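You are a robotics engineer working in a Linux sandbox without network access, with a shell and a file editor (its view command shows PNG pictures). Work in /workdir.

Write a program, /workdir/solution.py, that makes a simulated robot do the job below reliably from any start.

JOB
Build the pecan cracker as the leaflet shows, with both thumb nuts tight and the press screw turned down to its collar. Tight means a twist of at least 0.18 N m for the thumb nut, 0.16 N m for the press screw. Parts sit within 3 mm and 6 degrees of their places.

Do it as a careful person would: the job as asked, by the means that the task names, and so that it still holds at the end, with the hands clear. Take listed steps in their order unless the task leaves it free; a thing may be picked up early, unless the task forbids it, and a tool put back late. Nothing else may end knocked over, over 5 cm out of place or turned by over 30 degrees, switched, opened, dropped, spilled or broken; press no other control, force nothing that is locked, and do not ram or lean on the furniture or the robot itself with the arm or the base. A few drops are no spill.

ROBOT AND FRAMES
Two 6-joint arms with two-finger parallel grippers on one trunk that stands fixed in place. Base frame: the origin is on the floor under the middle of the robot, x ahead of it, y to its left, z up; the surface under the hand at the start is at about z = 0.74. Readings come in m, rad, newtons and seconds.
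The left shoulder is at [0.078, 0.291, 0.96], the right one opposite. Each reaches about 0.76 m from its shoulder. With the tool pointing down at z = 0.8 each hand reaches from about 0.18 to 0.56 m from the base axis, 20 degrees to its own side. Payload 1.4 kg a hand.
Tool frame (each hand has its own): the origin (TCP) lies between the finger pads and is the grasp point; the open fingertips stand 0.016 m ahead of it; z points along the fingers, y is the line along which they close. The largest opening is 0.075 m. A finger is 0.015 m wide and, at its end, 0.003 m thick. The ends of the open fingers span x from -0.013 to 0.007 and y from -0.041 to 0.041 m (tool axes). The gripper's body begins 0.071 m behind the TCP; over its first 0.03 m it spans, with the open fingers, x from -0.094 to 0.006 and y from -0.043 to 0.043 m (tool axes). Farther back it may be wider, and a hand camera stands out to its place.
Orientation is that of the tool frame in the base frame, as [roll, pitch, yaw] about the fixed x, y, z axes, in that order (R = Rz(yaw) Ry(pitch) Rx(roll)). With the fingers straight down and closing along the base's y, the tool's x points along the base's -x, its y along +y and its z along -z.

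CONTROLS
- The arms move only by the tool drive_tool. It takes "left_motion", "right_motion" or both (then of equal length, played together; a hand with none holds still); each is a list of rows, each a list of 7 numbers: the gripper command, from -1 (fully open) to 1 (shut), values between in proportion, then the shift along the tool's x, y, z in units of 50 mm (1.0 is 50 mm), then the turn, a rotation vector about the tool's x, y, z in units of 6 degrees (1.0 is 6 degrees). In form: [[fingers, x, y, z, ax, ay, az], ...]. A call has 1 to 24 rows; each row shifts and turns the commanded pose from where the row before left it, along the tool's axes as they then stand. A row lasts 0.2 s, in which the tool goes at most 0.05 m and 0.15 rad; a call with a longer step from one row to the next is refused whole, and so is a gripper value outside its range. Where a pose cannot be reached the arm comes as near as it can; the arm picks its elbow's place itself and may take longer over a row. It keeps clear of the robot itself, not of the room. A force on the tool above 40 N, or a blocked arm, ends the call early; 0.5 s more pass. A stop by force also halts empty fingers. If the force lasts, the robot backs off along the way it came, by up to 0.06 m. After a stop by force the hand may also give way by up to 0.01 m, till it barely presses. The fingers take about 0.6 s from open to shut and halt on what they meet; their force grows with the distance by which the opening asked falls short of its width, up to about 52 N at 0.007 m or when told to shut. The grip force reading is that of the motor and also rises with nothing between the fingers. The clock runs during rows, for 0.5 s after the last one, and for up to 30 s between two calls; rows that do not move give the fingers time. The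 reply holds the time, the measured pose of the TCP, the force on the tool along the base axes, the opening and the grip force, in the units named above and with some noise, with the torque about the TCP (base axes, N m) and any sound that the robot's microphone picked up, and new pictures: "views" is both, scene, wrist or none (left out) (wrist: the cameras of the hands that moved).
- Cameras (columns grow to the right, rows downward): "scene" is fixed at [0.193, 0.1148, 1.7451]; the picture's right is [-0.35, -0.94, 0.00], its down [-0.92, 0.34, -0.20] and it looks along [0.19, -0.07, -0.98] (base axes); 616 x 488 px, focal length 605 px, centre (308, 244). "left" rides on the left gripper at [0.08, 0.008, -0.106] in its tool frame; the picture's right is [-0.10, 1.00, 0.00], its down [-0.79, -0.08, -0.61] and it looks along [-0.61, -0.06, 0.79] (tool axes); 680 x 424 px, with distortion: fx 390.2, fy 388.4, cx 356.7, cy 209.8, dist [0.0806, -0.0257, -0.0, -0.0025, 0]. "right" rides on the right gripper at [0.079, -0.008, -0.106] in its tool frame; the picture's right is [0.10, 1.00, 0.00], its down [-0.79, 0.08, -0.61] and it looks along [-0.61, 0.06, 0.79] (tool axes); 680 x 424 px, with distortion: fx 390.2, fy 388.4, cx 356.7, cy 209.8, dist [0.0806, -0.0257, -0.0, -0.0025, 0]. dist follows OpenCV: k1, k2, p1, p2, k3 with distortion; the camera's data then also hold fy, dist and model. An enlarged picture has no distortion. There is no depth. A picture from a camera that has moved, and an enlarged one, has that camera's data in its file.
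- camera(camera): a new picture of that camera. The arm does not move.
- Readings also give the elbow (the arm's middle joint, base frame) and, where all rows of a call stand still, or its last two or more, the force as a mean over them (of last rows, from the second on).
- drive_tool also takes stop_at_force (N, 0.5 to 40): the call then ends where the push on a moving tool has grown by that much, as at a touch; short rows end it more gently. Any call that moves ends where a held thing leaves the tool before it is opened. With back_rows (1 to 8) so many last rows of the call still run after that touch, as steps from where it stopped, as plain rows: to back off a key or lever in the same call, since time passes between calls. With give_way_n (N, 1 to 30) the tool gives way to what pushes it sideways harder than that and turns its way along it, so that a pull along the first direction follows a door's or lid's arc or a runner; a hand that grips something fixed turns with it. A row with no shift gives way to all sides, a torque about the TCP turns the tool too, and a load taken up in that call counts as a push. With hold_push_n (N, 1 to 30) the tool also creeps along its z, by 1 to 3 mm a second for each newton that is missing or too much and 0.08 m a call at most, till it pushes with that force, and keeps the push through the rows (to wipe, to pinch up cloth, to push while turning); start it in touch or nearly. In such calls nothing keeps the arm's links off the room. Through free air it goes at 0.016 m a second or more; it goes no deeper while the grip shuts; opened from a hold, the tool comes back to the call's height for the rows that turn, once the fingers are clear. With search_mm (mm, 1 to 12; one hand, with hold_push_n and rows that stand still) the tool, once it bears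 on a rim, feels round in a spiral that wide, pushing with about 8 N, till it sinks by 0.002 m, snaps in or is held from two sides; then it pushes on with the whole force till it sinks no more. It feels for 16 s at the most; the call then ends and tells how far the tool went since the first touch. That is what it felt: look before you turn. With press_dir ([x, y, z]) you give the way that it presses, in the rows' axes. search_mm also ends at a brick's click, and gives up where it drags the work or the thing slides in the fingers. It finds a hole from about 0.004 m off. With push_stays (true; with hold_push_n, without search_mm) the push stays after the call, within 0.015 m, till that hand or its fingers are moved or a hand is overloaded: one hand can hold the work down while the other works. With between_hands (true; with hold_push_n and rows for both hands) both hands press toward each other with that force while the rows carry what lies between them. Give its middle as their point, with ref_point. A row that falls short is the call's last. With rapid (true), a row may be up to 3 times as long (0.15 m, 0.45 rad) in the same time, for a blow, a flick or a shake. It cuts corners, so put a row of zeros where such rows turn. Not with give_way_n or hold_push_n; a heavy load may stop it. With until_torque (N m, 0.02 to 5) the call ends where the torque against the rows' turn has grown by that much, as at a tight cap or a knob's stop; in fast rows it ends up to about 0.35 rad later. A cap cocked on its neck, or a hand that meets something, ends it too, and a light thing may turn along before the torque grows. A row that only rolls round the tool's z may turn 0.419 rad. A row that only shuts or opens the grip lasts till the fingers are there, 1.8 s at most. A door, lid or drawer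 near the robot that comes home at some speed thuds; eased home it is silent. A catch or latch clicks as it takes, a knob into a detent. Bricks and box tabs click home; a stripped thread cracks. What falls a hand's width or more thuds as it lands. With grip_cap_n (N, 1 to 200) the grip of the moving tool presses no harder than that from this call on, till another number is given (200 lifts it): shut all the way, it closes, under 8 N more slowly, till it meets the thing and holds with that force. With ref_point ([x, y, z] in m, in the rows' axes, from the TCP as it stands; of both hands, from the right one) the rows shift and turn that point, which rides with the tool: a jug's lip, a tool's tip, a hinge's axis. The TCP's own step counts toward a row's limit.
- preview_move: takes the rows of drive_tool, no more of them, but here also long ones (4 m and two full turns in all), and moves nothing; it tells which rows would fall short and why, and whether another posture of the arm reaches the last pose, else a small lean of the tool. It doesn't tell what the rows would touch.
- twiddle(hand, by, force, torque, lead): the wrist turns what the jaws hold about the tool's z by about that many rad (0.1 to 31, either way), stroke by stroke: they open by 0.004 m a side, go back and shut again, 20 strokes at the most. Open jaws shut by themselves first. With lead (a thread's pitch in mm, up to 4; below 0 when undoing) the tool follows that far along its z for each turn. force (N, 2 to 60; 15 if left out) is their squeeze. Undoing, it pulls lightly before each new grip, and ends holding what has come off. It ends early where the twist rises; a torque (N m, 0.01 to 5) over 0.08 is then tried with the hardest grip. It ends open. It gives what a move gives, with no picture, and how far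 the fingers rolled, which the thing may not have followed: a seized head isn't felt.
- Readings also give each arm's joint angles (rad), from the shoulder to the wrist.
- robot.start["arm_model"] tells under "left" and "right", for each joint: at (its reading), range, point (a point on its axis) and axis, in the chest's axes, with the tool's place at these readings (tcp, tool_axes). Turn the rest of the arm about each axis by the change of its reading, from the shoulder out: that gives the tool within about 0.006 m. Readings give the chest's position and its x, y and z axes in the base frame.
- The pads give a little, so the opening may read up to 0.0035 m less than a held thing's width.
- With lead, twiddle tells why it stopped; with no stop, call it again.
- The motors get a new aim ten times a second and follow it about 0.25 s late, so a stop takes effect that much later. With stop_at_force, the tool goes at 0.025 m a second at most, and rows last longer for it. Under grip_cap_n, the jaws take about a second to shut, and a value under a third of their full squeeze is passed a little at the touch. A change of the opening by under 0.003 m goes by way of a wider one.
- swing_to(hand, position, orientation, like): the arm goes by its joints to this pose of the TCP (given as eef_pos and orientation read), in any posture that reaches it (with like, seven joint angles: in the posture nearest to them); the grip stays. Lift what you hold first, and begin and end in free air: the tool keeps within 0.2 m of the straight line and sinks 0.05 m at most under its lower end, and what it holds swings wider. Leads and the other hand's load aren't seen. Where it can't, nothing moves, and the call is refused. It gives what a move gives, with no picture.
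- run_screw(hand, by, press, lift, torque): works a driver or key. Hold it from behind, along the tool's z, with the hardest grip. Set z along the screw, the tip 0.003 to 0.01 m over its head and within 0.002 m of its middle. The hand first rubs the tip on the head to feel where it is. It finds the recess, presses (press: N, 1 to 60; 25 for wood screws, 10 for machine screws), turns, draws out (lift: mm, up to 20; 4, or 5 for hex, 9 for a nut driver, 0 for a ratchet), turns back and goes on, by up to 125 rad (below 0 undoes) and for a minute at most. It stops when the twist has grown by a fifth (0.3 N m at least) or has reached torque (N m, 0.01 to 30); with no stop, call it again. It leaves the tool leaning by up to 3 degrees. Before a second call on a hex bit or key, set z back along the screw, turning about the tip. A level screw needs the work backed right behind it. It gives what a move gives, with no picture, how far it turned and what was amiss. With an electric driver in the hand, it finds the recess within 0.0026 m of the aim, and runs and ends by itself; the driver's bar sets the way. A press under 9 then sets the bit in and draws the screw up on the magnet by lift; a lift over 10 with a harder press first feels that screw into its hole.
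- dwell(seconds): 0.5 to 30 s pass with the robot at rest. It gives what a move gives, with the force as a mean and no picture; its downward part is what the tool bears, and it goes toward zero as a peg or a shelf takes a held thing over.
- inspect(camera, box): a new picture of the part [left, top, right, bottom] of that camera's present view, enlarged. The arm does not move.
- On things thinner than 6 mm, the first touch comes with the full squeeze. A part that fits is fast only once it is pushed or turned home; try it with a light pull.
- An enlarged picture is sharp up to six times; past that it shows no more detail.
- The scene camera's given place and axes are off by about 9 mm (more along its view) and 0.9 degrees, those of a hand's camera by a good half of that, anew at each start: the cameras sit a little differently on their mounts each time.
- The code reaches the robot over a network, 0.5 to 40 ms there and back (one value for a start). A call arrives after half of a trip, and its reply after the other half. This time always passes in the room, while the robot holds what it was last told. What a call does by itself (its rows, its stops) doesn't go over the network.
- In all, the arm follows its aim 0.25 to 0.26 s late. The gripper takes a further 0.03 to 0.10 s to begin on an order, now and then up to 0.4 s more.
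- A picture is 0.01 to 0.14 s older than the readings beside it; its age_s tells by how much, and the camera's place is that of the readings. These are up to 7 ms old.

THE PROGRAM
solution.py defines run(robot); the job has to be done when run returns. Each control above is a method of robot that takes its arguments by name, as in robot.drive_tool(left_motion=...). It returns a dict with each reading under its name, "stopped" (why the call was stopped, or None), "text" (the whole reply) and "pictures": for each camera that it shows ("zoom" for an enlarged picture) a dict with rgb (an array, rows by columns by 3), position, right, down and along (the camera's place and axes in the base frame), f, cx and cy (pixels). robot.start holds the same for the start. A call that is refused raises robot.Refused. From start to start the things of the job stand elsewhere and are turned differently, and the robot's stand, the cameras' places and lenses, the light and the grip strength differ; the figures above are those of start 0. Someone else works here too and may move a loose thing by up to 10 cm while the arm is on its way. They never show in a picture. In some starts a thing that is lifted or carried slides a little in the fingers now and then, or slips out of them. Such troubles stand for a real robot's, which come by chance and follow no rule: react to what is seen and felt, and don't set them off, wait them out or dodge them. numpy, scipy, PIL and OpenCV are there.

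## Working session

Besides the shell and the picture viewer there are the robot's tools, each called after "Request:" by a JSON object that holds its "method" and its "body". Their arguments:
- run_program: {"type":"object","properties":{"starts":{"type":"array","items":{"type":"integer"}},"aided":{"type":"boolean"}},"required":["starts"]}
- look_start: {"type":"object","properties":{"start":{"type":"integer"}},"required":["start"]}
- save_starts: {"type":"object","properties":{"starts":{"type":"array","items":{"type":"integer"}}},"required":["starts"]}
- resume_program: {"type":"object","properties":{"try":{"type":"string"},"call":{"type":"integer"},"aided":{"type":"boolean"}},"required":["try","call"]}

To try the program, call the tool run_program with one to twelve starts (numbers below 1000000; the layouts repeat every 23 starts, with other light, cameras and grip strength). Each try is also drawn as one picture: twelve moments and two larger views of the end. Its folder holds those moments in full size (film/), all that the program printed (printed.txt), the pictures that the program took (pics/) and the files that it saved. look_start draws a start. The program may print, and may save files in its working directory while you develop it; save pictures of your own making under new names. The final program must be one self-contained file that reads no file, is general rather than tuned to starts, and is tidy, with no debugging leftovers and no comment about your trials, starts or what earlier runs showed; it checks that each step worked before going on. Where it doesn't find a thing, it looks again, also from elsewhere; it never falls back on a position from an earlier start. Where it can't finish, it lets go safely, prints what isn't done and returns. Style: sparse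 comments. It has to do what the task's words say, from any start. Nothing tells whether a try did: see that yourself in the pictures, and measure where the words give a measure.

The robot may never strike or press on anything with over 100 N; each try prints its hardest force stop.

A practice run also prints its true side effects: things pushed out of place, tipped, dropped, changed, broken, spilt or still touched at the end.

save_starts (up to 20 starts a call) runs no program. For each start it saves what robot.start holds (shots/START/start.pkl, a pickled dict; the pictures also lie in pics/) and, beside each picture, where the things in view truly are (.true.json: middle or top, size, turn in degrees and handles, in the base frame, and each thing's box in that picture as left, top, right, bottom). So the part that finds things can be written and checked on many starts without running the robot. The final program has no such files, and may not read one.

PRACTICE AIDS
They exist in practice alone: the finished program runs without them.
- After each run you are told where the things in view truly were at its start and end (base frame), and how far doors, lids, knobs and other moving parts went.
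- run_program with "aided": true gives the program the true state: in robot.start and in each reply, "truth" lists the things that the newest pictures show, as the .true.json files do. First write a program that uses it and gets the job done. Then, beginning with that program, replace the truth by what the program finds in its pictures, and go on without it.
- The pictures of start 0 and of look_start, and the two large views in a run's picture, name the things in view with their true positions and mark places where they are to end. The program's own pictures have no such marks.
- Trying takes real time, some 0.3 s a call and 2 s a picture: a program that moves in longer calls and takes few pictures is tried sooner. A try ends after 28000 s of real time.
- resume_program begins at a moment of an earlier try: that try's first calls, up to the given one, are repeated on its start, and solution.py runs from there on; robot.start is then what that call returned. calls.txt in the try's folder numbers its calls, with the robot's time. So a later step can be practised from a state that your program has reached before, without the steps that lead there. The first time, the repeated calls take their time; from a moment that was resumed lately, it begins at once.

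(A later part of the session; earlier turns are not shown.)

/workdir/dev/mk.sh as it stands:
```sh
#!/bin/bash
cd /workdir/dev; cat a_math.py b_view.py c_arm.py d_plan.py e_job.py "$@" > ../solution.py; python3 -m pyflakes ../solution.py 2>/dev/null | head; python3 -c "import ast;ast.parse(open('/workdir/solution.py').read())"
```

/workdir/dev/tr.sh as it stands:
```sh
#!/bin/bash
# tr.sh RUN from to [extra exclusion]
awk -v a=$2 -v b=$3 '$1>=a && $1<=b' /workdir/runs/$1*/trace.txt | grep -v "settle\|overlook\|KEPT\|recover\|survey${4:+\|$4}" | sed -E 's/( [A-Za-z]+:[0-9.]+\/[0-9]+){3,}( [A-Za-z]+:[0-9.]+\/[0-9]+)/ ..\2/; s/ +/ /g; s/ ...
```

View /tmp/m46.png

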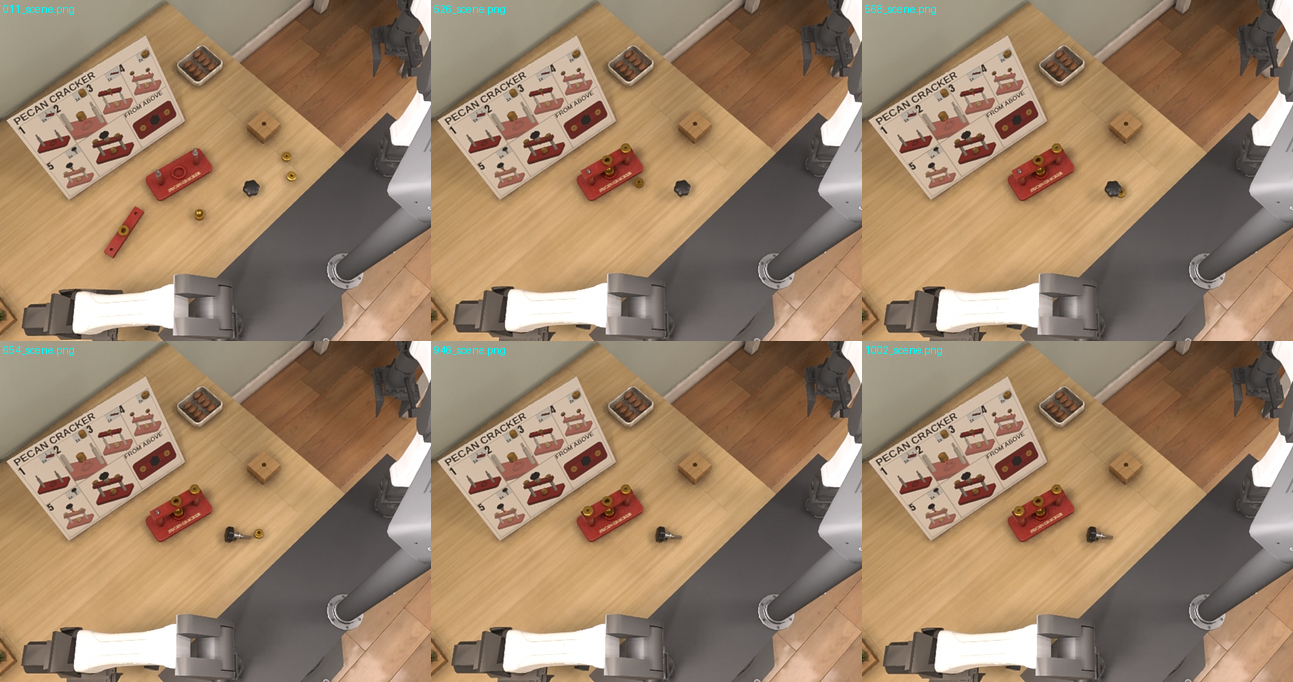

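Request:
{"method": "run_program", "body": {"starts": [0,4,5,7], "aided": true}}

```text
start 0: the program ran to its end; ended at 417 s after 298 calls; force stops 0; side effects: none; picture: runs/052_start0/film.png
truly, at the start (base frame, m): cracker base middle [0.471, 0.098, 0.798], turned -101.0 degrees; anvil cup middle [0.337, 0.141, 0.753], turned 105.0 degrees; cracker bridge middle [0.448, 0.326, 0.752], turned 106.0 degrees; thumb nut middle [0.237, -0.135, 0.748], turned -167.0 degrees; thumb nut middle [0.29, -0.171, 0.748], turned -50.0 degrees; press screw middle [0.28, -0.006, 0.777], turned 147.0 degrees; oak block middle [0.405, -0.19, 0.76], turned -90.0 degrees; cracker leaflet middle [0.709, 0.162, 0.873], turned -96.0 degrees
truly, at the end (base frame, m): cracker base middle [0.471, 0.099, 0.798], turned -102.0 degrees; anvil cup middle [0.337, 0.141, 0.753], turned 105.0 degrees; cracker bridge middle [0.448, 0.326, 0.752], turned 106.0 degrees; thumb nut middle [0.237, -0.135, 0.748], turned -167.0 degrees; thumb nut middle [0.29, -0.171, 0.748], turned -50.0 degrees; press screw middle [0.305, 0.021, 0.777], turned 78.0 degrees; oak block middle [0.405, -0.19, 0.76], turned -90.0 degrees; cracker leaflet middle [0.709, 0.162, 0.873], turned -96.0 degrees; whole pecan middle [0.668, -0.179, 0.755], turned -4.0 degrees
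Setback: the way is out of reach of the left arm
Setback: the way is out of reach of the right arm
press screw fetched at 284

start 4: the program ran to its end; ended at 226 s after 162 calls; force stops 0; side effects: none; picture: runs/052_start4/film.png
truly, at the start (base frame, m): cracker base middle [0.467, 0.049, 0.798], turned 50.0 degrees; anvil cup middle [0.317, 0.085, 0.753], turned 41.0 degrees; cracker bridge middle [0.392, 0.349, 0.752], turned 2.0 degrees; thumb nut middle [0.294, -0.161, 0.748], turned 122.0 degrees; thumb nut middle [0.303, 0.008, 0.748], turned 111.0 degrees; press screw middle [0.587, -0.167, 0.777], turned 9.0 degrees; oak block middle [0.455, -0.19, 0.76], turned -90.0 degrees
truly, at the end (base frame, m): cracker base middle [0.467, 0.049, 0.798], turned 50.0 degrees; anvil cup middle [0.317, 0.085, 0.753], turned 41.0 degrees; cracker bridge middle [0.392, 0.349, 0.752], turned 2.0 degrees; thumb nut middle [0.294, -0.161, 0.748], turned 122.0 degrees; thumb nut middle [0.303, 0.008, 0.748], turned 111.0 degrees; press screw middle [0.364, 0.172, 0.777], turned -12.0 degrees; cracker leaflet middle [0.736, 0.14, 0.873], turned -72.0 degrees; oak block middle [0.455, -0.19, 0.76], turned -90.0 degrees
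Setback: the way is out of reach of the right arm
press screw fetched at 146

start 5: the program ran to its end; ended at 768 s after 541 calls; force stops 0; side effects: none; picture: runs/052_start5/film.png
truly, at the start (base frame, m): cracker base middle [0.395, -0.087, 0.798], turned 80.0 degrees; anvil cup middle [0.25, -0.007, 0.753], turned 28.0 degrees; cracker bridge middle [0.346, 0.166, 0.752], turned -17.0 degrees; thumb nut middle [0.218, -0.071, 0.748], turned 73.0 degrees; thumb nut middle [0.499, -0.059, 0.748], turned 92.0 degrees; press screw middle [0.458, -0.339, 0.777], turned 47.0 degrees; oak block middle [0.405, -0.24, 0.76], turned -90.0 degrees; whole pecan middle [0.668, -0.229, 0.755], turned -4.0 degrees; whole pecan middle [0.674, -0.281, 0.754], turned 177.0 degrees; whole pecan middle [0.689, -0.231, 0.754], turned 2.0 degrees; whole pecan middle [0.698, -0.281, 0.754], turned 177.0 degrees; square dish middle [0.705, -0.255, 0.754], turned -90.0 degrees; whole pecan middle [0.712, -0.231, 0.754], turned 3.0 degrees; cracker leaflet middle [0.714, 0.05, 0.873], turned -75.0 degrees; whole pecan middle [0.721, -0.279, 0.754], turned -177.0 degrees; whole pecan middle [0.735, -0.229, 0.754], turned -3.0 degrees
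truly, at the end (base frame, m): cracker base middle [0.395, -0.087, 0.798], turned 80.0 degrees; anvil cup middle [0.293, 0.058, 0.753], turned -61.0 degrees; cracker bridge middle [0.346, 0.166, 0.752], turned -17.0 degrees; thumb nut middle [0.218, -0.071, 0.748], turned 73.0 degrees; thumb nut middle [0.499, -0.059, 0.748], turned 92.0 degrees; press screw middle [0.458, -0.339, 0.777], turned 47.0 degrees; oak block middle [0.405, -0.24, 0.76], turned -90.0 degrees; cracker leaflet middle [0.714, 0.05, 0.873], turned -75.0 degrees
Setback: no grip on the anvil cup leads to its place
anvil cup fetched at 527

start 7: the program ran to its end; ended at 196 s after 142 calls; force stops 0; side effects: none; picture: runs/052_start7/film.png
truly, at the start (base frame, m): cracker base middle [0.43, 0.136, 0.798], turned -44.0 degrees; anvil cup middle [0.321, 0.367, 0.753], turned -103.0 degrees; cracker bridge middle [0.486, 0.356, 0.752], turned 13.0 degrees; thumb nut middle [0.512, -0.017, 0.748], turned -163.0 degrees; thumb nut middle [0.363, -0.096, 0.748], turned -58.0 degrees; press screw middle [0.479, -0.102, 0.777], turned -20.0 degrees; oak block middle [0.455, -0.19, 0.76], turned -90.0 degrees
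truly, at the end (base frame, m): cracker base middle [0.43, 0.136, 0.798], turned -44.0 degrees; cracker bridge middle [0.486, 0.356, 0.752], turned 13.0 degrees; thumb nut middle [0.362, 0.016, 0.754], turned 45.0 degrees; thumb nut middle [0.363, -0.096, 0.748], turned -58.0 degrees; press screw middle [0.479, -0.102, 0.777], turned -20.0 degrees; oak block middle [0.455, -0.19, 0.76], turned -90.0 degrees; cracker leaflet middle [0.748, 0.104, 0.873], turned -86.0 degrees
Traceback (most recent call last):
  File "solution.py", line 2399, in run
    if y > 0.12: job.attempt(upend, job, Nut, 1.57); ends_once(job, 0.6); job.room.loose = [t for t in job.room.loose if t.shape is not Nut or not t.stands]; job.room.explains = (lambda f: lambda s, g, e: f(s, g, e))(job.room.explains); del job.room.explains; thing = None; job.seek(lambda: [t for t in job.room.all(Nut) if not t.stands]); t = [t for t in job.room.all(Nut) if not t.stands][0]; a = min(job.arms, key=lambda a: norm(a.shoulder - t.pose[:2, 3])); t = job.confirm(a, t, bearing(a, t.middle)); job.pick(t, g := job.planner.righting(t)); job.set_aside(g.arm); print('nut moved')
                                                                                                                                                                                                                                                                                                                                                                                                                                                                                                                                            ~~~~~~~~~~~~~~~~~~~~^^^
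  File "solution.py", line 2260, in g
    try: r = f(self, *a, **k)
             ~^^^^^^^^^^^^^^^
  File "solution.py", line 1483, in righting
    grip = self.best(self.rightings(thing), lambda g: [(thing.shape, thing.pose, (g.take,))])
                     ~~~~~~~~~~~~~~^^^^^^^
  File "solution.py", line 2381, in g
    G = f(thing)
  File "solution.py", line 1464, in rightings
    shape, pose, tilt, grips = thing.shape, thing.pose, tilt_of(thing.pose), []
                               ^^^^^^^^^^^
AttributeError: 'NoneType' object has no attribute 'shape'
```

```bash
cd /workdir/dev; ./mk.sh; for s in 0 4; do echo == $s; ./tr.sh 052_start$s 66 300 "nothing\|sight\|NO .* 26\|NO .* 68\|confirm\|let_go\|sink" | cut -c1-165 | head -70; done
```

```text
== 0
 73 fingers True 8 [-3.59 -2.19 -1.36 -0.22 -0.07 -0.04] [-0.46 0.43 -0.11 1.3 -0.39 1.65]
 73 UPEND Screw[278.72 -13.44 740.16]
 77 exam right Screw:0.91/104 Screw:0.95/101 OK [276.9 -5.12 746.51] d [ -1.82 8.32 6.35 0.03 -0.06 119.56] | press screw err [-3.1 0.84 7.01] tilt 0 yaw -0.0
 78 exam right Bridge:0.36/135 Bridge:0.23/133 NO [442.62 117.2 739.33] d [12.28 -7.74 -0.46 -0. 0.01 4.06] | cracker base err [-28.38 19.2 -46.67] tilt 0 yaw -24.7
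 78 UPEND at 0.0
 79 pick Screw[276.9 -5.19 746.51] Grip(0.9 right p-32 take-36 put-36 sw0)
 86 exam right Screw:1.00/96 Screw:1.00/96 OK [277.75 -3.93 745.74] d [ 0.85 1.25 -0.77 0.01 -0.02 -0. ] | press screw err [-2.26 2.06 6.24] tilt 0 yaw -0.0
 90 exam right Screw:1.00/96 Screw:1.00/96 OK [277.83 -3.79 744.84] d [ 0.1 0.16 -0.9 0.02 -0.02 -0.05] | press screw err [-2.18 2.2 5.34] tilt 0 yaw -0.1
 94 shut 200 0.0456 51.7
 97 exam right Screw:1.00/96 Screw:0.99/96 OK [276.76 -5.5 773.39] d [ 0.01 0.47 0.5 -0.11 -0.08 0.17] | press screw err [-2.06 1.75 5.89] tilt 1 yaw -0.1
 97 UPEND to 85.22844175051453
 97 set_aside right
 99 exam right Screw:1.00/96 Screw:0.99/96 OK [276.75 -5.4 773.39] d [-0.01 0.1 -0.01 0.09 0. -0. ] | press screw err [-2.07 1.8 5.89] tilt 1 yaw -0.1
 106 exam right Screw:0.86/96 Screw:0.84/96 OK [269.51 73.75 769.64] d [-0.67 0.01 -0.54 -0.31 -0.21 0.47] | press screw err [-2.56 1.53 1.7 ] tilt 84 yaw 10.1
 112 UPEND Screw[271.68 78.36 760.24]
 121 exam left .. Screw:0.82/136 OK [268.15 78.57 748.61] ax [ 0.39 -0.86 0.34] 26 | press screw err [-3.09 -2.52 5.19] tilt 72 yaw 1.8
 121 UPEND at 70.40470901774677
 122 pick Screw[268.15 78.57 748.61] Grip(2.2 left p48 take-67 put-67 sw0)
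 128 exam left Screw:0.98/85 Screw:0.98/82 OK [266.97 79.59 746.65] d [ -1.18 1.02 -1.96 28.33 -58.44 23.26] | press screw err [-3.7 -1.47 2.64] tilt 72 yaw -17.1
 132 exam left Screw:0.79/136 Screw:0.88/136 OK [267.96 79.11 746.82] d [ 0.99 -0.48 0.17 0.34 0.08 0.06] | press screw err [-2.66 -2.01 2.6 ] tilt 72 yaw -16.5
 134 shut 200 0.0455 51.6
 137 exam left Screw:0.86/119 Screw:0.88/120 OK [268.14 79.39 776.81] d [ 0.34 -0.03 -0.23 -0.03 -0.09 -0.27] | press screw err [-3.69 -1.84 2.52] tilt 72 yaw -16.8
 137 UPEND to 151.752085666546
 137 set_aside left
 139 exam left Screw:0.87/119 Screw:0.88/120 OK [268.15 79.39 776.79] d [ 0.01 0. -0.01 0. -0.02 -0. ] | press screw err [-3.68 -1.84 2.51] tilt 72 yaw -16.8
 145 exam left Screw:0.89/119 Screw:0.92/130 OK [307.07 47.07 830.15] d [ 0.15 0.03 0.04 -6.5 -28.02 -51.98] | press screw err [-3.12 -3.68 5.39] tilt 152 yaw 1.6
 145 TROUBLE the way is out of reach of the left arm
 145 fetch Screw T[468. 98. 829.]
 145 set_aside left
 147 exam left Screw:0.89/121 Screw:0.91/123 OK [307.08 47.07 830.16] d [ 0.01 -0.01 0.01 -0.03 -0.27 -0.55] | press screw err [-3.14 -3.66 5.39] tilt 152 yaw 1.1
 147 place T[274. 76. 744.] tilt 71
 153 exam left Screw:0.84/122 Screw:0.86/122 OK [267.62 82.1 759.83] d [ 0.13 0.14 0.13 24.49 -52.02 17.57] | press screw err [-3.17 -1.37 2.82] tilt 73 yaw 3.4
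 177 exam scene .. Screw:0.91/179 OK [260.62 80.19 750.05] ax [-0.84 -0.43 0.32] 26 | press screw err [-2.02 1.01 6.02] tilt 72 yaw -23.6
 183 exam right Screw:0.94/171 Screw:0.62/168 Screw:0.92/172 OK [257.73 81.81 751.11] ax [-0.84 -0.44 0.31] 26 | press screw err [-4.88 2.35 6.76] tilt 72 yaw -22.3
 184 plan Grip(11.2 right p0 take23 put23 sw0)
 184 pick Screw[257.73 81.81 751.11] Grip(11.2 right p0 take23 put23 sw0)
 190 exam right Screw:0.97/173 Screw:0.92/174 OK [258.3 82.23 751.31] d [ 0.57 0.42 0.2 -100.93 -52.71 37.13] | press screw err [-4.31 2.72 6.88] tilt 72 yaw -20.5
 197 shut 200 0.0455 52.2
 198 set_aside right
 200 exam right Screw:0.42/132 Screw:0.42/132 NO [255.7 76.9 777.9] d [-1.28 -2.53 0.94 3.53 -0.17 -2.95] | press screw err [-6.72 5.38 6.62] tilt 73 yaw -16.9
 201 exam right Screw:0.56/135 Screw:0.45/107 Screw:0.60/134 OK [258.23 71.53 777.2 ] d [ 1.25 -7.89 0.24 -51.58 -24.31 11.53] | press screw err [-5.42 3.08 6.11] ti
 201 place T[310. 41. 745.] tilt 73
 207 exam right Screw:0.91/135 Screw:0.92/136 OK [309.74 41.27 763.82] d [-0.11 0.27 -0.29 -0.02 -0.08 0.16] | press screw err [-4.24 1.9 3.75] tilt 73 yaw -23.9
 218 exam right Screw:0.92/155 Screw:0.60/156 Screw:0.97/158 OK [311.45 43.35 750.71] ax [-0.28 -0.91 0.29] 26 | press screw err [-2. 1.08 6.76] tilt 72 yaw -18.5
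 219 plan Grip(1.0 right p24 take74 put74 sw0)
 219 pick Screw[311.45 43.35 750.71] Grip(1.0 right p24 take74 put74 sw0)
 225 exam right Screw:0.99/103 Screw:0.92/105 OK [310.57 42.7 750.59] d [-0.88 -0.65 -0.11 1. -0.04 -0.42] | press screw err [-3.13 0.31 6.04] tilt 72 yaw -19.8
 228 exam right Screw:0.98/93 Screw:0.94/93 OK [310.79 43.14 750.22] d [ 0.22 0.44 -0.37 0.12 -0.01 -0.07] | press screw err [-2.96 0.75 5.6 ] tilt 72 yaw -20.0
 232 shut 200 0.045 52.3
 233 set_aside right
 235 exam right Screw:0.88/85 Screw:0.82/85 OK [307.91 40.26 777.26] d [ -0.6 0.31 -0.02 -16.76 -54.79 17.82] | press screw err [-3.37 0.87 6.09] tilt 72 yaw -23.1
 235 place T[300. 20. 740.] tilt 0
 242 exam right Screw:0.89/85 Screw:0.91/86 OK [299.42 17.32 756.21] d [-0.3 0.43 0.07 -0.23 1.25 60.09] | press screw err [-3.85 0.83 3.71] tilt 1 yaw -0.4
 242 TROUBLE the way is out of reach of the right arm
 244 fetch Screw T[468. 98. 829.]
 244 set_aside right
 246 exam right Screw:0.98/85 Screw:0.95/85 OK [299.84 17.3 887.77] d [-0.13 0.1 0.03 0.11 0.11 0.06] | press screw err [-3.5 0.73 5.27] tilt 1 yaw -0.2
 246 place T[300. 20. 740.] tilt 0
 251 exam right Screw:0.89/87 Screw:0.93/86 OK [298.51 17.9 756.09] d [-0.16 0.06 -0.07 0.03 0.14 -0.03] | press screw err [-4.41 1.38 3.58] tilt 1 yaw 0.0
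 266 exam left Screw:0.94/102 Screw:0.99/101 OK [305.58 19.35 747.07] ax [-0. 0. 1.] 26 | press screw err [-2.45 -0.62 7.57] tilt 0 yaw 0.3
 268 plan Grip(2.8 left p28 take268 put44 sw150)
 268 pick Screw[305.53 19.4 747.07] Grip(2.8 left p28 take268 put44 sw150)
 274 exam left Screw:0.96/127 Screw:0.96/127 OK [304.63 19.29 744.31] d [-0.9 -0.11 -2.76 -0.26 0.07 0.25] | press screw err [-3.32 -0.54 4.81] tilt 0 yaw 0.6
 277 exam left Screw:0.88/152 Screw:0.89/149 OK [305. 19.59 744.03] d [ 0.3 0.01 -0.28 -0.2 0.24 60.04] | press screw err [-2.93 -0.23 4.53] tilt 0 yaw 0.6
 283 shut 200 0.046 51.9
 284 set_aside left
 286 exam left Screw:0.95/149 Screw:0.95/147 OK [302.09 20.09 771.55] d [-0.61 -1.69 0.05 0.22 0.88 59.64] | press screw err [-3.17 -1.66 4.05] tilt 1 yaw 0.2
 286 place T[300. 20. 740.] tilt 0
 292 exam left Screw:0.95/147 Screw:0.96/147 OK [295.82 24.96 756.35] d [ 0.05 -0.11 -0.06 -0.02 -0.07 0.38] | press screw err [-4.64 -1.7 3.84] tilt 2 yaw -0.3
== 4
 73 exam right Bridge:0.46/206 Bridge:0.42/208 NO [354.81 356.25 737.98] d [-5.96 10.38 -2.29 0.03 0.02 -4.11] | cracker bridge err [-37.19 7.24 -2.02] tilt 0 yaw 0.
 73 fingers True 8 [ 2.25 4.04 -0.97 0.26 -0.04 0.37] [ 0.57 0.05 -0.37 -0.62 -0.7 1.13]
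 73 UPEND Screw[ 584.88 -154.81 744.25]
 78 exam right Screw:0.89/152 Screw:0.95/151 OK [ 586.94 -159.2 740.66] d [ 2.06 -4.39 -3.59 -0.3 0.05 0.17] | press screw err [-0.03 7.99 1.16] tilt 0 yaw 0.7
 78 UPEND at 0.0
 79 pick Screw[ 586.99 -158.86 740.66] Grip(1.7 right p-32 take-95 put-95 sw0)
 82 TROUBLE the way is out of reach of the right arm
 82 fetch Screw T[467. 57. 829.]
 88 exam right Screw:0.92/145 Screw:0.92/146 OK [ 587.93 -160.19 740.61] d [ 0.94 -1.33 -0.05 -0.24 -0.09 -0.05] | press screw err [0.87 6.97 1.11] tilt 0 yaw 0.6
 90 plan Grip(8.4 right p41 take40 put91 sw90)
 91 plan Grip(0.6 right p32 take15 put15 sw0)
 91 pick Screw[ 587.83 -159.91 740.61] Grip(0.6 right p32 take15 put15 sw0)
 97 exam right Screw:0.91/141 Screw:0.94/138 OK [ 587.01 -159.08 738.14] d [-0.82 0.83 -2.47 -0.15 0.21 59.73] | press screw err [ 0.08 8.07 -1.36] tilt 0 yaw 0.4
 101 exam right Screw:0.94/173 Screw:0.92/174 OK [ 587.35 -158.57 737.89] d [ 0.22 0.26 -0.24 -0.19 0.02 0.39] | press screw err [ 0.37 8.55 -1.61] tilt 0 yaw 0.7
 105 shut 200 0.0458 54.8
 106 set_aside right
 108 exam right Screw:0.84/171 Screw:0.80/174 OK [ 584.16 -159.86 765.73] d [ 0.16 -0.66 0.34 -0.21 0.69 59.47] | press screw err [ 1.59 8.84 -0.78] tilt 1 yaw 0.3
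 108 place T[360. 180. 740.] tilt 0
 115 exam right Screw:0.90/174 Screw:0.88/174 OK [355.18 174.42 752.71] d [-0.18 -0.17 0.5 1.09 1.11 59.97] | press screw err [-2.36 5.04 2.2 ] tilt 1 yaw 0.4
 131 exam left Screw:0.96/100 Screw:0.95/100 OK [362.24 180.16 744.98] ax [-0. -0. 1.] 26 | press screw err [-1.79 7.16 5.48] tilt 0 yaw 0.9
 133 plan Grip(3.3 left p28 take299 put29 sw120)
 133 pick Screw[362.19 180.15 744.98] Grip(3.3 left p28 take299 put29 sw120)
 139 exam left Screw:0.87/150 Screw:0.86/147 OK [361.5 181.17 743.1 ] d [-0.68 1.01 -1.88 0.17 -0.04 60.41] | press screw err [-2.47 8.06 3.6 ] tilt 0 yaw 1.3
 142 exam left Screw:0.93/145 Screw:0.88/148 OK [362.21 180.34 742.62] d [ 0.65 -0.65 -0.48 -0.02 -0.02 59.92] | press screw err [-1.81 7.34 3.12] tilt 0 yaw 1.3
 145 shut 200 0.046 54.8
 146 set_aside left
 148 exam left Screw:0.93/150 Screw:0.91/150 OK [359.97 181.33 771.91] d [ 0.78 0.52 0.65 -0.24 -0.09 0.06] | press screw err [-0.71 7.39 3.41] tilt 1 yaw 1.2
 148 place T[360. 180. 740.] tilt 0
 154 exam left Screw:0.88/150 Screw:0.86/149 OK [353.8 182.96 757.04] d [-0.17 0.18 -0.21 0.24 0.25 0.01] | press screw err [-3.2 7.54 2.53] tilt 1 yaw 1.1
```

```bash
cd /workdir/dev; echo == 5; ./tr.sh 052_start5 66 540 "nothing\|sight\|NO .* 68\|let_go\|sink\|exam scene.*NO\|Screw\|Bridge" | cut -c1-150 | head -100; echo == 7;  ./tr.sh 052_start7 90 145 "sight\|let_go\|sink" | cut -c1-165 | head -30
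```

```text
== 5
 70 fingers True 8 [-8.49 -3.75 -2.93 0.09 -0.21 0.43] [ 0.86 -0.23 -0.11 -2.15 0.26 -1.21]
 70 UPEND Cup[246.78 -4.09 736.54]
 70 confirm right Cup[246.78 -4.09 736.54] 1.008
 79 exam right Cup:0.85/120 Cup:0.99/120 OK [257.14 -4.88 738.74] d [10.37 -0.79 2.2 0.12 0.14 -0. ] | anvil cup err [ 7.18 2.09 -1.26] tilt 0 yaw 0.0
 79 UPEND at 0.0
 83 pick Cup[257.18 -4.91 738.74] Grip(1.4 left p-32 take53 put53 sw0)
 90 exam left Cup:0.86/120 Cup:0.99/120 OK [255.38 -9.98 738.26] d [-1.8 -5.06 -0.48 -0.32 0.47 -0. ] | anvil cup err [ 5.49 -2.9 -1.74] tilt 0 yaw 0.
 95 exam left Cup:0.86/96 Cup:1.00/96 OK [256.32 -11.36 738.35] d [ 0.83 -1.46 0.1 -0.02 0.01 -0. ] | anvil cup err [ 6.32 -4.36 -1.65] tilt 0 yaw -0.
 99 exam left Cup:0.82/96 Cup:1.00/96 OK [256.94 -11.5 738.83] d [ 0.62 -0.14 0.48 -0.03 0.01 -0. ] | anvil cup err [ 6.94 -4.49 -1.17] tilt 0 yaw 0.0
 103 shut 200 0.0267 54.9
 106 exam left Cup:0.88/81 Cup:1.00/82 OK [256.65 -10.82 767.63] d [ 0.57 -0.71 0.1 -0.47 0.08 0. ] | anvil cup err [ 5.69 -4.81 -0.37] tilt 0 yaw 0.0
 106 UPEND to 79.86295324212846
 106 set_aside left
 108 exam left Cup:0.89/81 Cup:1.00/82 OK [256.69 -10.98 767.69] d [ 0.04 -0.16 0.05 -0.34 -0.09 0. ] | anvil cup err [ 5.71 -4.89 -0.31] tilt 0 yaw -
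 115 exam left Cup:0.96/81 Cup:0.99/82 OK [295.94 54.95 764.94] d [-0.15 0.39 0.09 -0.02 -0.02 0.06] | anvil cup err [ 7.99 -6.36 0.72] tilt 78 yaw 0.
 127 UPEND Cup[304.76 48.26 753.41]
 127 confirm left Cup[304.76 48.26 753.41] -0.786
 133 exam left .. Cup:0.90/72 OK [286.6 72.96 749.88] ax [ 0.38 -0.92 -0.01] 15 | anvil cup err [ 6.6 -4.03 -4.31] tilt 90 yaw -0.0
 134 exam left Cup:0.56/45 Nut:0.82/175 Nut:0.80/179 OK [501.95 -67.39 739.4 ] ax [0. 0. 1.] 15 | thumb nut err [ 2.96 -8.38 -0.1 ] tilt 0 yaw 0.9
 134 UPEND at 90.85668184260896
 134 UPENDED
 134 fetch Cup T[399. -92. 758.]
 139 exam scene .. Cup:0.57/104 OK [280.04 57.33 755.29] ax [0.91 0.41 0.09] 15 | anvil cup err [ 6.82 -2.32 2.5 ] tilt 90 yaw -0.0
 158 exam right Cup:0.92/62 Cup:0.90/63 Cup:0.90/72 OK [296.79 52.61 750.11] ax [-0.39 0.92 -0.02] 15 | anvil cup err [ 6.75 -0.41 -4.14] tilt 90 yaw 
 158 confirm left Cup[296.79 52.61 750.11] -2.378
 166 exam left .. Cup:0.93/120 OK [295.27 47.72 751.2 ] ax [-0.38 0.93 0. ] 15 | anvil cup err [ 5.39 -5.23 -2.78] tilt 90 yaw -0.0
 167 plan Grip(37.2 left p40 take-137 put-137 sw0)
 167 pick Cup[295.27 47.72 751.2 ] Grip(37.2 left p40 take-137 put-137 sw0)
 173 exam left Cup:0.75/120 Cup:0.88/120 OK [294.97 47.37 753.81] d [-0.3 -0.36 2.61 -1.1 -0.45 1.85] | anvil cup err [ 4.7 -5.75 -0.44] tilt 90 yaw -
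 176 exam left Cup:0.72/120 Cup:0.82/120 OK [295.37 47.67 754.12] d [ 0.4 0.31 0.31 0.39 0.17 -0.1 ] | anvil cup err [ 5.12 -5.44 -0.04] tilt 90 yaw -
 179 shut 200 0.0253 55.6
 180 set_aside left
 182 exam left Cup:0.26/66 Cup:0.22/67 NO [295.07 48.36 779.15] d [-0.42 0.59 -1.78 1.73 0.77 0.42] | anvil cup err [ 7.74 -1.78 -1.59] tilt 90 yaw -0
 183 exam left Cup:0.45/47 Cup:0.63/52 Cup:0.59/37 NO [285.08 42.21 779.96] d [-10.41 -5.57 -0.97 2.42 1.07 0.12] | anvil cup err [-2.19 -7.92 -0.6 ] 
 183 place T[310. 52. 753.] tilt 75
 189 exam left Cup:0.39/57 Cup:0.47/55 NO [304.26 50.64 769.64] d [-3.83 0.1 -1.79 0.53 -0.15 1.93] | anvil cup err [ 3.21 -2.83 2.02] tilt 90 yaw 0.0
 190 exam left Cup:0.39/57 Cup:0.58/45 Cup:0.71/41 OK [306.99 49.38 769.34] d [-1.09 -1.15 -2.08 -1.94 -3.08 7.95] | anvil cup err [ 4.05 -5.07 0.88] 
 196 confirm left Cup[309.78 50.43 752.35] -0.785
 202 exam left Cup:1.00/72 Cup:1.00/72 Cup:0.86/72 OK [290.49 63.44 749.8 ] ax [ 0.82 -0.57 0.03] 15 | anvil cup err [ 8.19 -5.94 -3.79] tilt 90 yaw 0
 206 plan Grip(9.1 right p-16 take-32 put-32 sw0)
 206 pick Cup[290.49 63.44 749.8 ] Grip(9.1 right p-16 take-32 put-32 sw0)
 213 exam right Cup:1.00/72 Cup:0.78/76 OK [291.07 67.42 750.15] d [ 0.57 3.98 0.35 -1.25 -1.84 -0.44] | anvil cup err [ 8.69 -2.03 -2.94] tilt 90 yaw
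 218 exam right Cup:1.00/75 Cup:0.81/83 OK [290.36 67.67 751.67] d [-0.71 0.25 1.52 0.68 0.95 -0.18] | anvil cup err [ 7.97 -1.82 -1.69] tilt 90 yaw 0
 221 exam right Cup:0.94/72 Cup:0.92/75 OK [289.84 68.09 751.37] d [-0.52 0.42 -0.3 0.18 0.3 0.54] | anvil cup err [ 7.52 -1.3 -2.07] tilt 90 yaw -0.0
 225 shut 200 0.0267 55.3
 226 set_aside right
 228 exam right Cup:0.93/45 Cup:0.89/45 OK [289.34 66.41 777.33] d [ 1.5 -0.4 -0.57 0.45 0.73 1.04] | anvil cup err [ 7.17 -0.76 -2.32] tilt 90 yaw -0
 228 place T[300. 55. 745.] tilt 23
 235 exam right Cup:1.00/50 Cup:0.96/53 OK [294.46 48.73 754.59] d [ 0.33 2.76 -1.36 3.56 -0.85 0.17] | anvil cup err [5.05 4.58 0.64] tilt 156 yaw -0
 243 confirm right Cup[299.23 53.65 745.39] 1.500
 249 exam right .. Cup:0.99/72 OK [300.69 44.03 765.44] ax [-0. 0.01 -1. ] 15 | anvil cup err [ 6.68 -0.78 -0.56] tilt 180 yaw 0.0
 253 plan Grip(27.5 left p48 take-57 put-57 sw0)
 253 pick Cup[300.69 44.03 765.44] Grip(27.5 left p48 take-57 put-57 sw0)
 260 exam left Cup:0.83/72 Cup:0.94/72 OK [300.24 41.05 763.51] d [-0.44 -2.98 -1.93 -0.74 -0.27 -0. ] | anvil cup err [ 6.3 -3.93 -2.49] tilt 180 yaw
 265 exam left Cup:0.86/72 Cup:0.85/72 OK [300.84 38.24 766.25] d [ 0.6 -2.8 2.74 -0.85 -0.56 -0. ] | anvil cup err [ 7.02 -6.93 0.25] tilt 180 yaw 0.
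 269 exam left Cup:0.72/90 Cup:0.73/90 OK [301.02 37.77 766.47] d [ 0.17 -0.47 0.22 0.72 0.52 0. ] | anvil cup err [ 7.08 -7.24 0.47] tilt 180 yaw -0.
 273 shut 200 0.0267 54.8
 274 set_aside left
 276 exam left Cup:0.66/59 Cup:0.81/58 OK [301.24 37.04 795.54] d [ 0.88 -1.81 -0.87 0.37 0.61 0. ] | anvil cup err [ 9.05 -8.8 0.54] tilt 179 yaw -0.
 276 place T[294. 49. 758.] tilt 99
 282 exam left Cup:0.78/58 Cup:0.86/58 OK [293.97 44.8 775.33] d [-0.29 0.07 -1.19 -0.78 0.36 -0.16] | anvil cup err [ 5.8 -5.82 -4.03] tilt 100 yaw 0
 291 confirm left Cup[293.14 48.31 754.09] -2.046
 297 exam left Cup:0.97/72 Cup:0.77/118 Cup:0.90/72 OK [302.81 72.08 750.79] ax [-0.45 -0.89 -0. ] 15 | anvil cup err [ 5.99 -5.54 -3.24] tilt 90 yaw 
 298 plan Grip(4.8 left p-32 take-113 put-113 sw0)
 298 pick Cup[302.81 72.08 750.79] Grip(4.8 left p-32 take-113 put-113 sw0)
 304 exam left Cup:0.83/92 Cup:0.77/94 OK [302.45 71.12 752.97] d [-0.37 -0.96 2.18 0.22 -0.11 -0.29] | anvil cup err [ 5.57 -6.47 -1.11] tilt 90 yaw 
 307 exam left Cup:0.80/90 Cup:0.78/90 OK [302.68 70.76 753.64] d [ 0.23 -0.37 0.67 0.5 -0.25 -0.08] | anvil cup err [ 5.78 -6.83 -0.57] tilt 90 yaw -
 310 shut 200 0.0272 54.5
 311 set_aside left
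 313 exam left Cup:0.56/73 Cup:0.83/63 OK [302.43 69.39 776.61] d [-1.06 -0.23 -1.58 0.29 -0.19 3.72] | anvil cup err [ 5.3 -6.55 -1.61] tilt 90 yaw -
 313 place T[299. 62. 743.] tilt 11
 319 exam left Cup:0.74/62 Cup:0.90/61 OK [291.67 69.98 753.43] d [ 0.38 -0.74 -0.12 0.35 0.26 0. ] | anvil cup err [10.52 -8.52 -0.94] tilt 168 yaw -
 332 confirm left Cup[297.12 63.08 741.84] -0.960
 338 exam left .. Cup:0.89/72 OK [294.18 66.64 763.69] ax [ 0. 0. -1.] 15 | anvil cup err [ 6.21 -4.36 -2.31] tilt 180 yaw 0.0
 339 plan Grip(29.1 left p48 take-75 put-75 sw0)
 339 pick Cup[294.18 66.64 763.69] Grip(29.1 left p48 take-75 put-75 sw0)
 345 exam left Cup:0.94/72 Cup:0.88/72 OK [295.41 63.73 766.05] d [ 1.23 -2.91 2.36 -0.1 -0.33 -0. ] | anvil cup err [ 7.51 -7.29 0.05] tilt 180 yaw -
 349 exam left Cup:0.71/90 Cup:0.91/90 OK [296.31 60.99 765.73] d [ 0.9 -2.74 -0.32 0.86 0.02 0.01] | anvil cup err [ 8.4 -9.83 -0.26] tilt 180 yaw -0
 353 shut 200 0.0269 54.9
 354 set_aside left
 356 exam left Cup:0.69/59 Cup:0.85/61 OK [294.59 62.16 795.06] d [-0.43 0.72 0.3 -1.54 -0.25 -0. ] | anvil cup err [ 7.62 -9.95 0.07] tilt 179 yaw -0
 356 place T[295. 48. 758.] tilt 100
 362 exam left Cup:0.80/59 Cup:0.92/61 OK [294. 45.79 777.06] d [-0. -0.01 0.16 -0.06 0.05 0.1 ] | anvil cup err [ 5.33 -5.63 -2.52] tilt 100 yaw -0.0
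 373 confirm left Cup[294.34 46.88 756.92] -2.046
 379 exam left Cup:0.97/72 Cup:0.75/118 Cup:0.90/72 OK [303.3 69.52 750.94] ax [-0.41 -0.91 0. ] 15 | anvil cup err [ 6.01 -5.35 -3.06] tilt 90 yaw 0.
 380 plan Grip(4.5 left p-32 take-113 put-113 sw0)
 380 pick Cup[303.3 69.52 750.94] Grip(4.5 left p-32 take-113 put-113 sw0)
 386 exam left Cup:0.89/92 Cup:0.77/94 OK [303.35 69.3 753.23] d [ 0.05 -0.22 2.3 0.56 -0.25 -0.23] | anvil cup err [ 6.01 -5.55 -0.91] tilt 90 yaw 0.
 389 exam left Cup:0.77/90 Cup:0.77/90 OK [302.94 68.56 753.57] d [-0.4 -0.74 0.34 0.55 -0.25 -0.14] | anvil cup err [ 5.58 -6.28 -0.71] tilt 90 yaw -
 392 shut 200 0.0268 54.8
 393 set_aside left
 395 exam left Cup:0.85/62 Cup:0.81/63 OK [301.92 69.14 776.92] d [-0.89 0.51 -1.27 0.28 -0.13 0.25] | anvil cup err [ 5.59 -6.71 -1.42] tilt 90 yaw 0
 395 place T[298. 62. 743.] tilt 12
 401 exam left Cup:0.56/63 Cup:0.87/62 OK [290.28 66.51 753.05] d [ 0.76 -1.83 -1.88 1.09 0.96 0.02] | anvil cup err [ 8.47 -8.18 -0.42] tilt 165 yaw 
 410 confirm left Cup[299.17 62.83 742.38] -0.956
 416 exam left .. Cup:0.93/72 OK [298.07 64.81 763.86] ax [ 0.01 -0.01 -1. ] 15 
 420 plan Grip(27.5 right p48 take87 put87 sw0)
 420 pick Cup[298.07 64.81 763.86] Grip(27.5 right p48 take87 put87 sw0)
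 427 exam right Cup:0.67/72 Cup:0.97/72 OK [298.13 69.8 765.66] d [0.05 4.99 1.8 1.18 0.46 0.01] 
 432 exam right Cup:0.93/72 Cup:0.89/72 OK [297.96 70.02 766.93] d [-0.16 0.22 1.27 -0.31 0.14 0. ] 
== 7
 93 exam left Nut:0.79/222 Nut:0.97/221 OK [509.95 -10.82 740.43] d [-2.14 -0.44 -4.71 -0.13 0.07 0.11] | thumb nut err [-2.04 6.2 0.93] tilt 0 yaw 3.1
 97 exam left Nut:0.83/218 Nut:1.00/219 OK [509.58 -10.28 739.55] d [-0.39 0.53 -0.88 -0.24 0.06 0.01] | thumb nut err [-2.42 6.76 0.05] tilt 0 yaw 3.1
 101 shut 200 0.0268 51.5
 104 exam left Nut:0.82/181 Nut:0.95/181 OK [507.72 -9.06 767.51] d [-1.16 1.42 -0.15 0.44 0.04 14.94] | thumb nut err [-1.24 5.87 1.01] tilt 1 yaw 3.0
 104 UPEND to 70.35496064492403
 104 set_aside left
 106 exam left Nut:0.83/181 Nut:0.95/181 OK [507.7 -9.06 767.55] d [-0.02 0. 0.03 0.1 -0.05 14.99] | thumb nut err [-1.25 5.87 1.05] tilt 1 yaw 3.0
 113 exam left Nut:0.94/180 Nut:0.99/181 OK [361.82 18.4 763.41] d [ 0.11 -0.06 -0.04 0.05 -0.03 0.12] | thumb nut err [-4.83 4.92 1.55] tilt 68 yaw -6.5
 121 UPEND Nut[367.02 12.93 752.47]
 121 confirm left Nut[367.02 12.93 752.47] -0.751
 127 exam left .. Nut:0.85/282 OK [365.67 14.15 753.8 ] ax [-0.7 0.72 0.01] 15 | thumb nut err [-2.26 4.25 -0.07] tilt 90 yaw -0.7
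 128 exam left Bridge:0.28/138 Bridge:0.21/140 NO [760.05 10.8 739.65] d [ 7.39 -18.19 -0.33 -0.02 -0.07 -1.54] | cracker leaflet err [ 12.03 -93.19 -121.35] tilt 0 
 128 UPEND at 89.1431232424857
 128 UPENDED
 133 exam scene .. Nut:0.71/327 OK [366.36 17.02 750.86] ax [-0.73 0.68 0.06] 15 | thumb nut err [-1.81 6.84 -2.59] tilt 90 yaw 2.1
 133 exam scene Cup nothing 0.40 [216.62 93.63 739.98]
 134 exam scene .. Nut:0.68/219 OK [363.36 -89.73 739.14] ax [-0. 0. 1.] 15 | thumb nut err [ 0.35 6.28 -0.36] tilt 0 yaw 3.8
 134 confirm left Nut[366.36 17.02 750.86] -0.746
 140 exam left .. Nut:0.71/283 OK [364.55 12.35 753.64] ax [-0.68 0.73 -0.02] 15 | thumb nut err [-3.25 2.57 -0.54] tilt 90 yaw -2.1
 140 exam left Cup nothing 0.01 [306.23 55.8 739.98]
 141 exam left .. Nut:0.85/285 OK [365.58 12.01 753.16] ax [-0.72 0.7 0. ] 15 | thumb nut err [-2.51 1.94 -0.82] tilt 90 yaw 0.8
 142 exam left .. Nut:0.92/129 OK [362.77 -92.94 742.62] ax [-0. 0. 1.] 15 | thumb nut err [-0.25 3.08 3.12] tilt 0 yaw 3.6
```

```bash
cd /workdir/dev; wc -l *.py ../solution.py; cat mk.sh; grep -n "def \|^class " e_job.py
```

```text
   162 a_math.py
   581 b_view.py
   476 b_view_v1.py
   389 c_arm.py
  2179 clean_v11.py
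   415 d_plan.py
    15 data.py
    10 dbg.py
    28 e1.py
    17 e10.py
    44 e11.py
    34 e12.py
    14 e13.py
    21 e14.py
    84 e15.py
     6 e16.py
     3 e17.py
     2 e18.py
     5 e19.py
    28 e2.py
     8 e20.py
    10 e21.py
     6 e22.py
    25 e3.py
    26 e4.py
    32 e5.py
    75 e6.py
    16 e7.py
    45 e8.py
    43 e9.py
   661 e_job.py
     4 ed.py
    18 ex.py
    25 kin0.py
     7 last.py
    20 lay.py
     9 ld.py
    43 lib0.py
    60 lib1.py
    12 mont.py
   439 old_b_view.py
   278 old_c_arm.py
    21 p1.py
     8 p2.py
    10 p3.py
    14 p4.py
   119 p5.py
    25 p6.py
    24 plot.py
    11 st.py
     8 t1.py
     7 t10.py
    23 t11.py
    16 t12.py
     7 t13.py
    11 t14.py
    15 t15.py
    14 t16.py
    14 t17.py
    11 t18.py
    12 t19.py
     6 t2.py
    37 t20.py
    47 t21.py
    15 t22.py
    16 t23.py
     6 t24.py
    10 t25.py
    16 t26.py
    15 t27.py
    12 t28.py
    19 t29.py
    10 t3.py
    15 t30.py
    12 t31.py
    22 t32.py
    19 t33.py
     7 t34.py
    13 t35.py
    39 t36.py
    10 t37.py
    30 t38.py
    41 t4.py
    21 t40.py
     6 t41.py
    20 t42.py
    28 t43.py
    15 t44.py
    12 t45.py
    16 t46.py
    34 t47.py
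    14 t48.py
    23 t49.py
    10 t5.py
    13 t50.py
     5 t51.py
    21 t52.py
    13 t53.py
    11 t54.py
    10 t55.py
    33 t56.py
    11 t57.py
    11 t58.py
     6 t59.py
    38 t6.py
    12 t60.py
     4 t61.py
    12 t62.py
    11 t63.py
     6 t64.py
    20 t65.py
    11 t7.py
    40 t70.py
    15 t8.py
    14 t9.py
   142 vis0.py
    15 ws.py
   127 x_dev.py
     8 y_cap.py
    24 y_drop.py
   159 y_exp.py
     7 y_haul.py
    13 y_rock.py
    30 y_test.py
    41 y_upend.py
  2208 ../solution.py
 10452 total
#!/bin/bash
cd /workdir/dev; cat a_math.py b_view.py c_arm.py d_plan.py e_job.py "$@" > ../solution.py; python3 -m pyflakes ../solution.py 2>/dev/null | head; python3 -c "import ast;ast.parse(open('/workdir/solution.py').read())"
5:class Scout:
21:    def __init__(self, robot):
26:    def ceiling(self, arm):
29:    def rise(self, arm):
33:    def skim(self, arm, way, last):
48:    def fly(self, arm, goal):
68:    def park(self, arm):
74:    def make_way(self, arm):
79:    def travel(self, arm, goal):
83:    def vantage(self, arm, point, heading, without=None):
92:    def overlook(self, arm, point, heading, without=None):
98:    def examine(self, eye, view, guesses, spans, spread=None):
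116:    def identify(self, eye, view, shapes, guess, span, strays=()):
126:    def survey(self, eye, view=None):
147:    def stations(self, arms):
156:    def seek(self, found):
170:    def fit_base(self, view, camera, doubt):
181:    def sight(self, eye, view=None):
185:        def miss(M):
197:    def watch_base(self, arm):
207:    def lose_base(self, arm):
213:    def calibrate(self, arm):
233:    def get_ready(self):
243:class Porter(Scout):
246:    def __init__(self, robot):
250:    def confirm(self, arm, thing, heading):
265:    def fetch(self, shape, goal):
295:    def pick(self, thing, grip):
298:        def tool(up):
302:        def hidden(T):
305:        def look(span):
345:    def check_width(self, arm, shape):
350:    def check_hold(self, arm):
362:    def carrying(self, arm, place, heading):
367:    def let_go(self, arm, way=UP):
373:    def set_aside(self, arm):
390:class Job(Porter):
398:    def __init__(self, robot):
402:    def seat(self, x, z):
405:    def height(self, arm):
408:    def approach(self, arm, x, heading):
416:    def too_far(self):
420:    def draw_near(self):
447:    def insert(self, grip, x):
451:        def tool(z):
489:    def rock(self, arm, tool):
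498:    def start_thread(self, arm, tool, pivot, sweep):
510:    def inspect(self, arm, part):
519:    def check_seat(self, arm, part):
532:    def tighten(self, part, x):
540:        def tool(heading):
543:        def first():
547:        def now():
550:        def arc_to(heading):
553:        def look():
588:    def pull_tight(self, arm, tool, start):
598:    def mount(self, shape, x):
617:    def recover(self, arm, keep):
629:    def attempt(self, step, *arguments):
638:    def build(self):
660:def run(robot):
```

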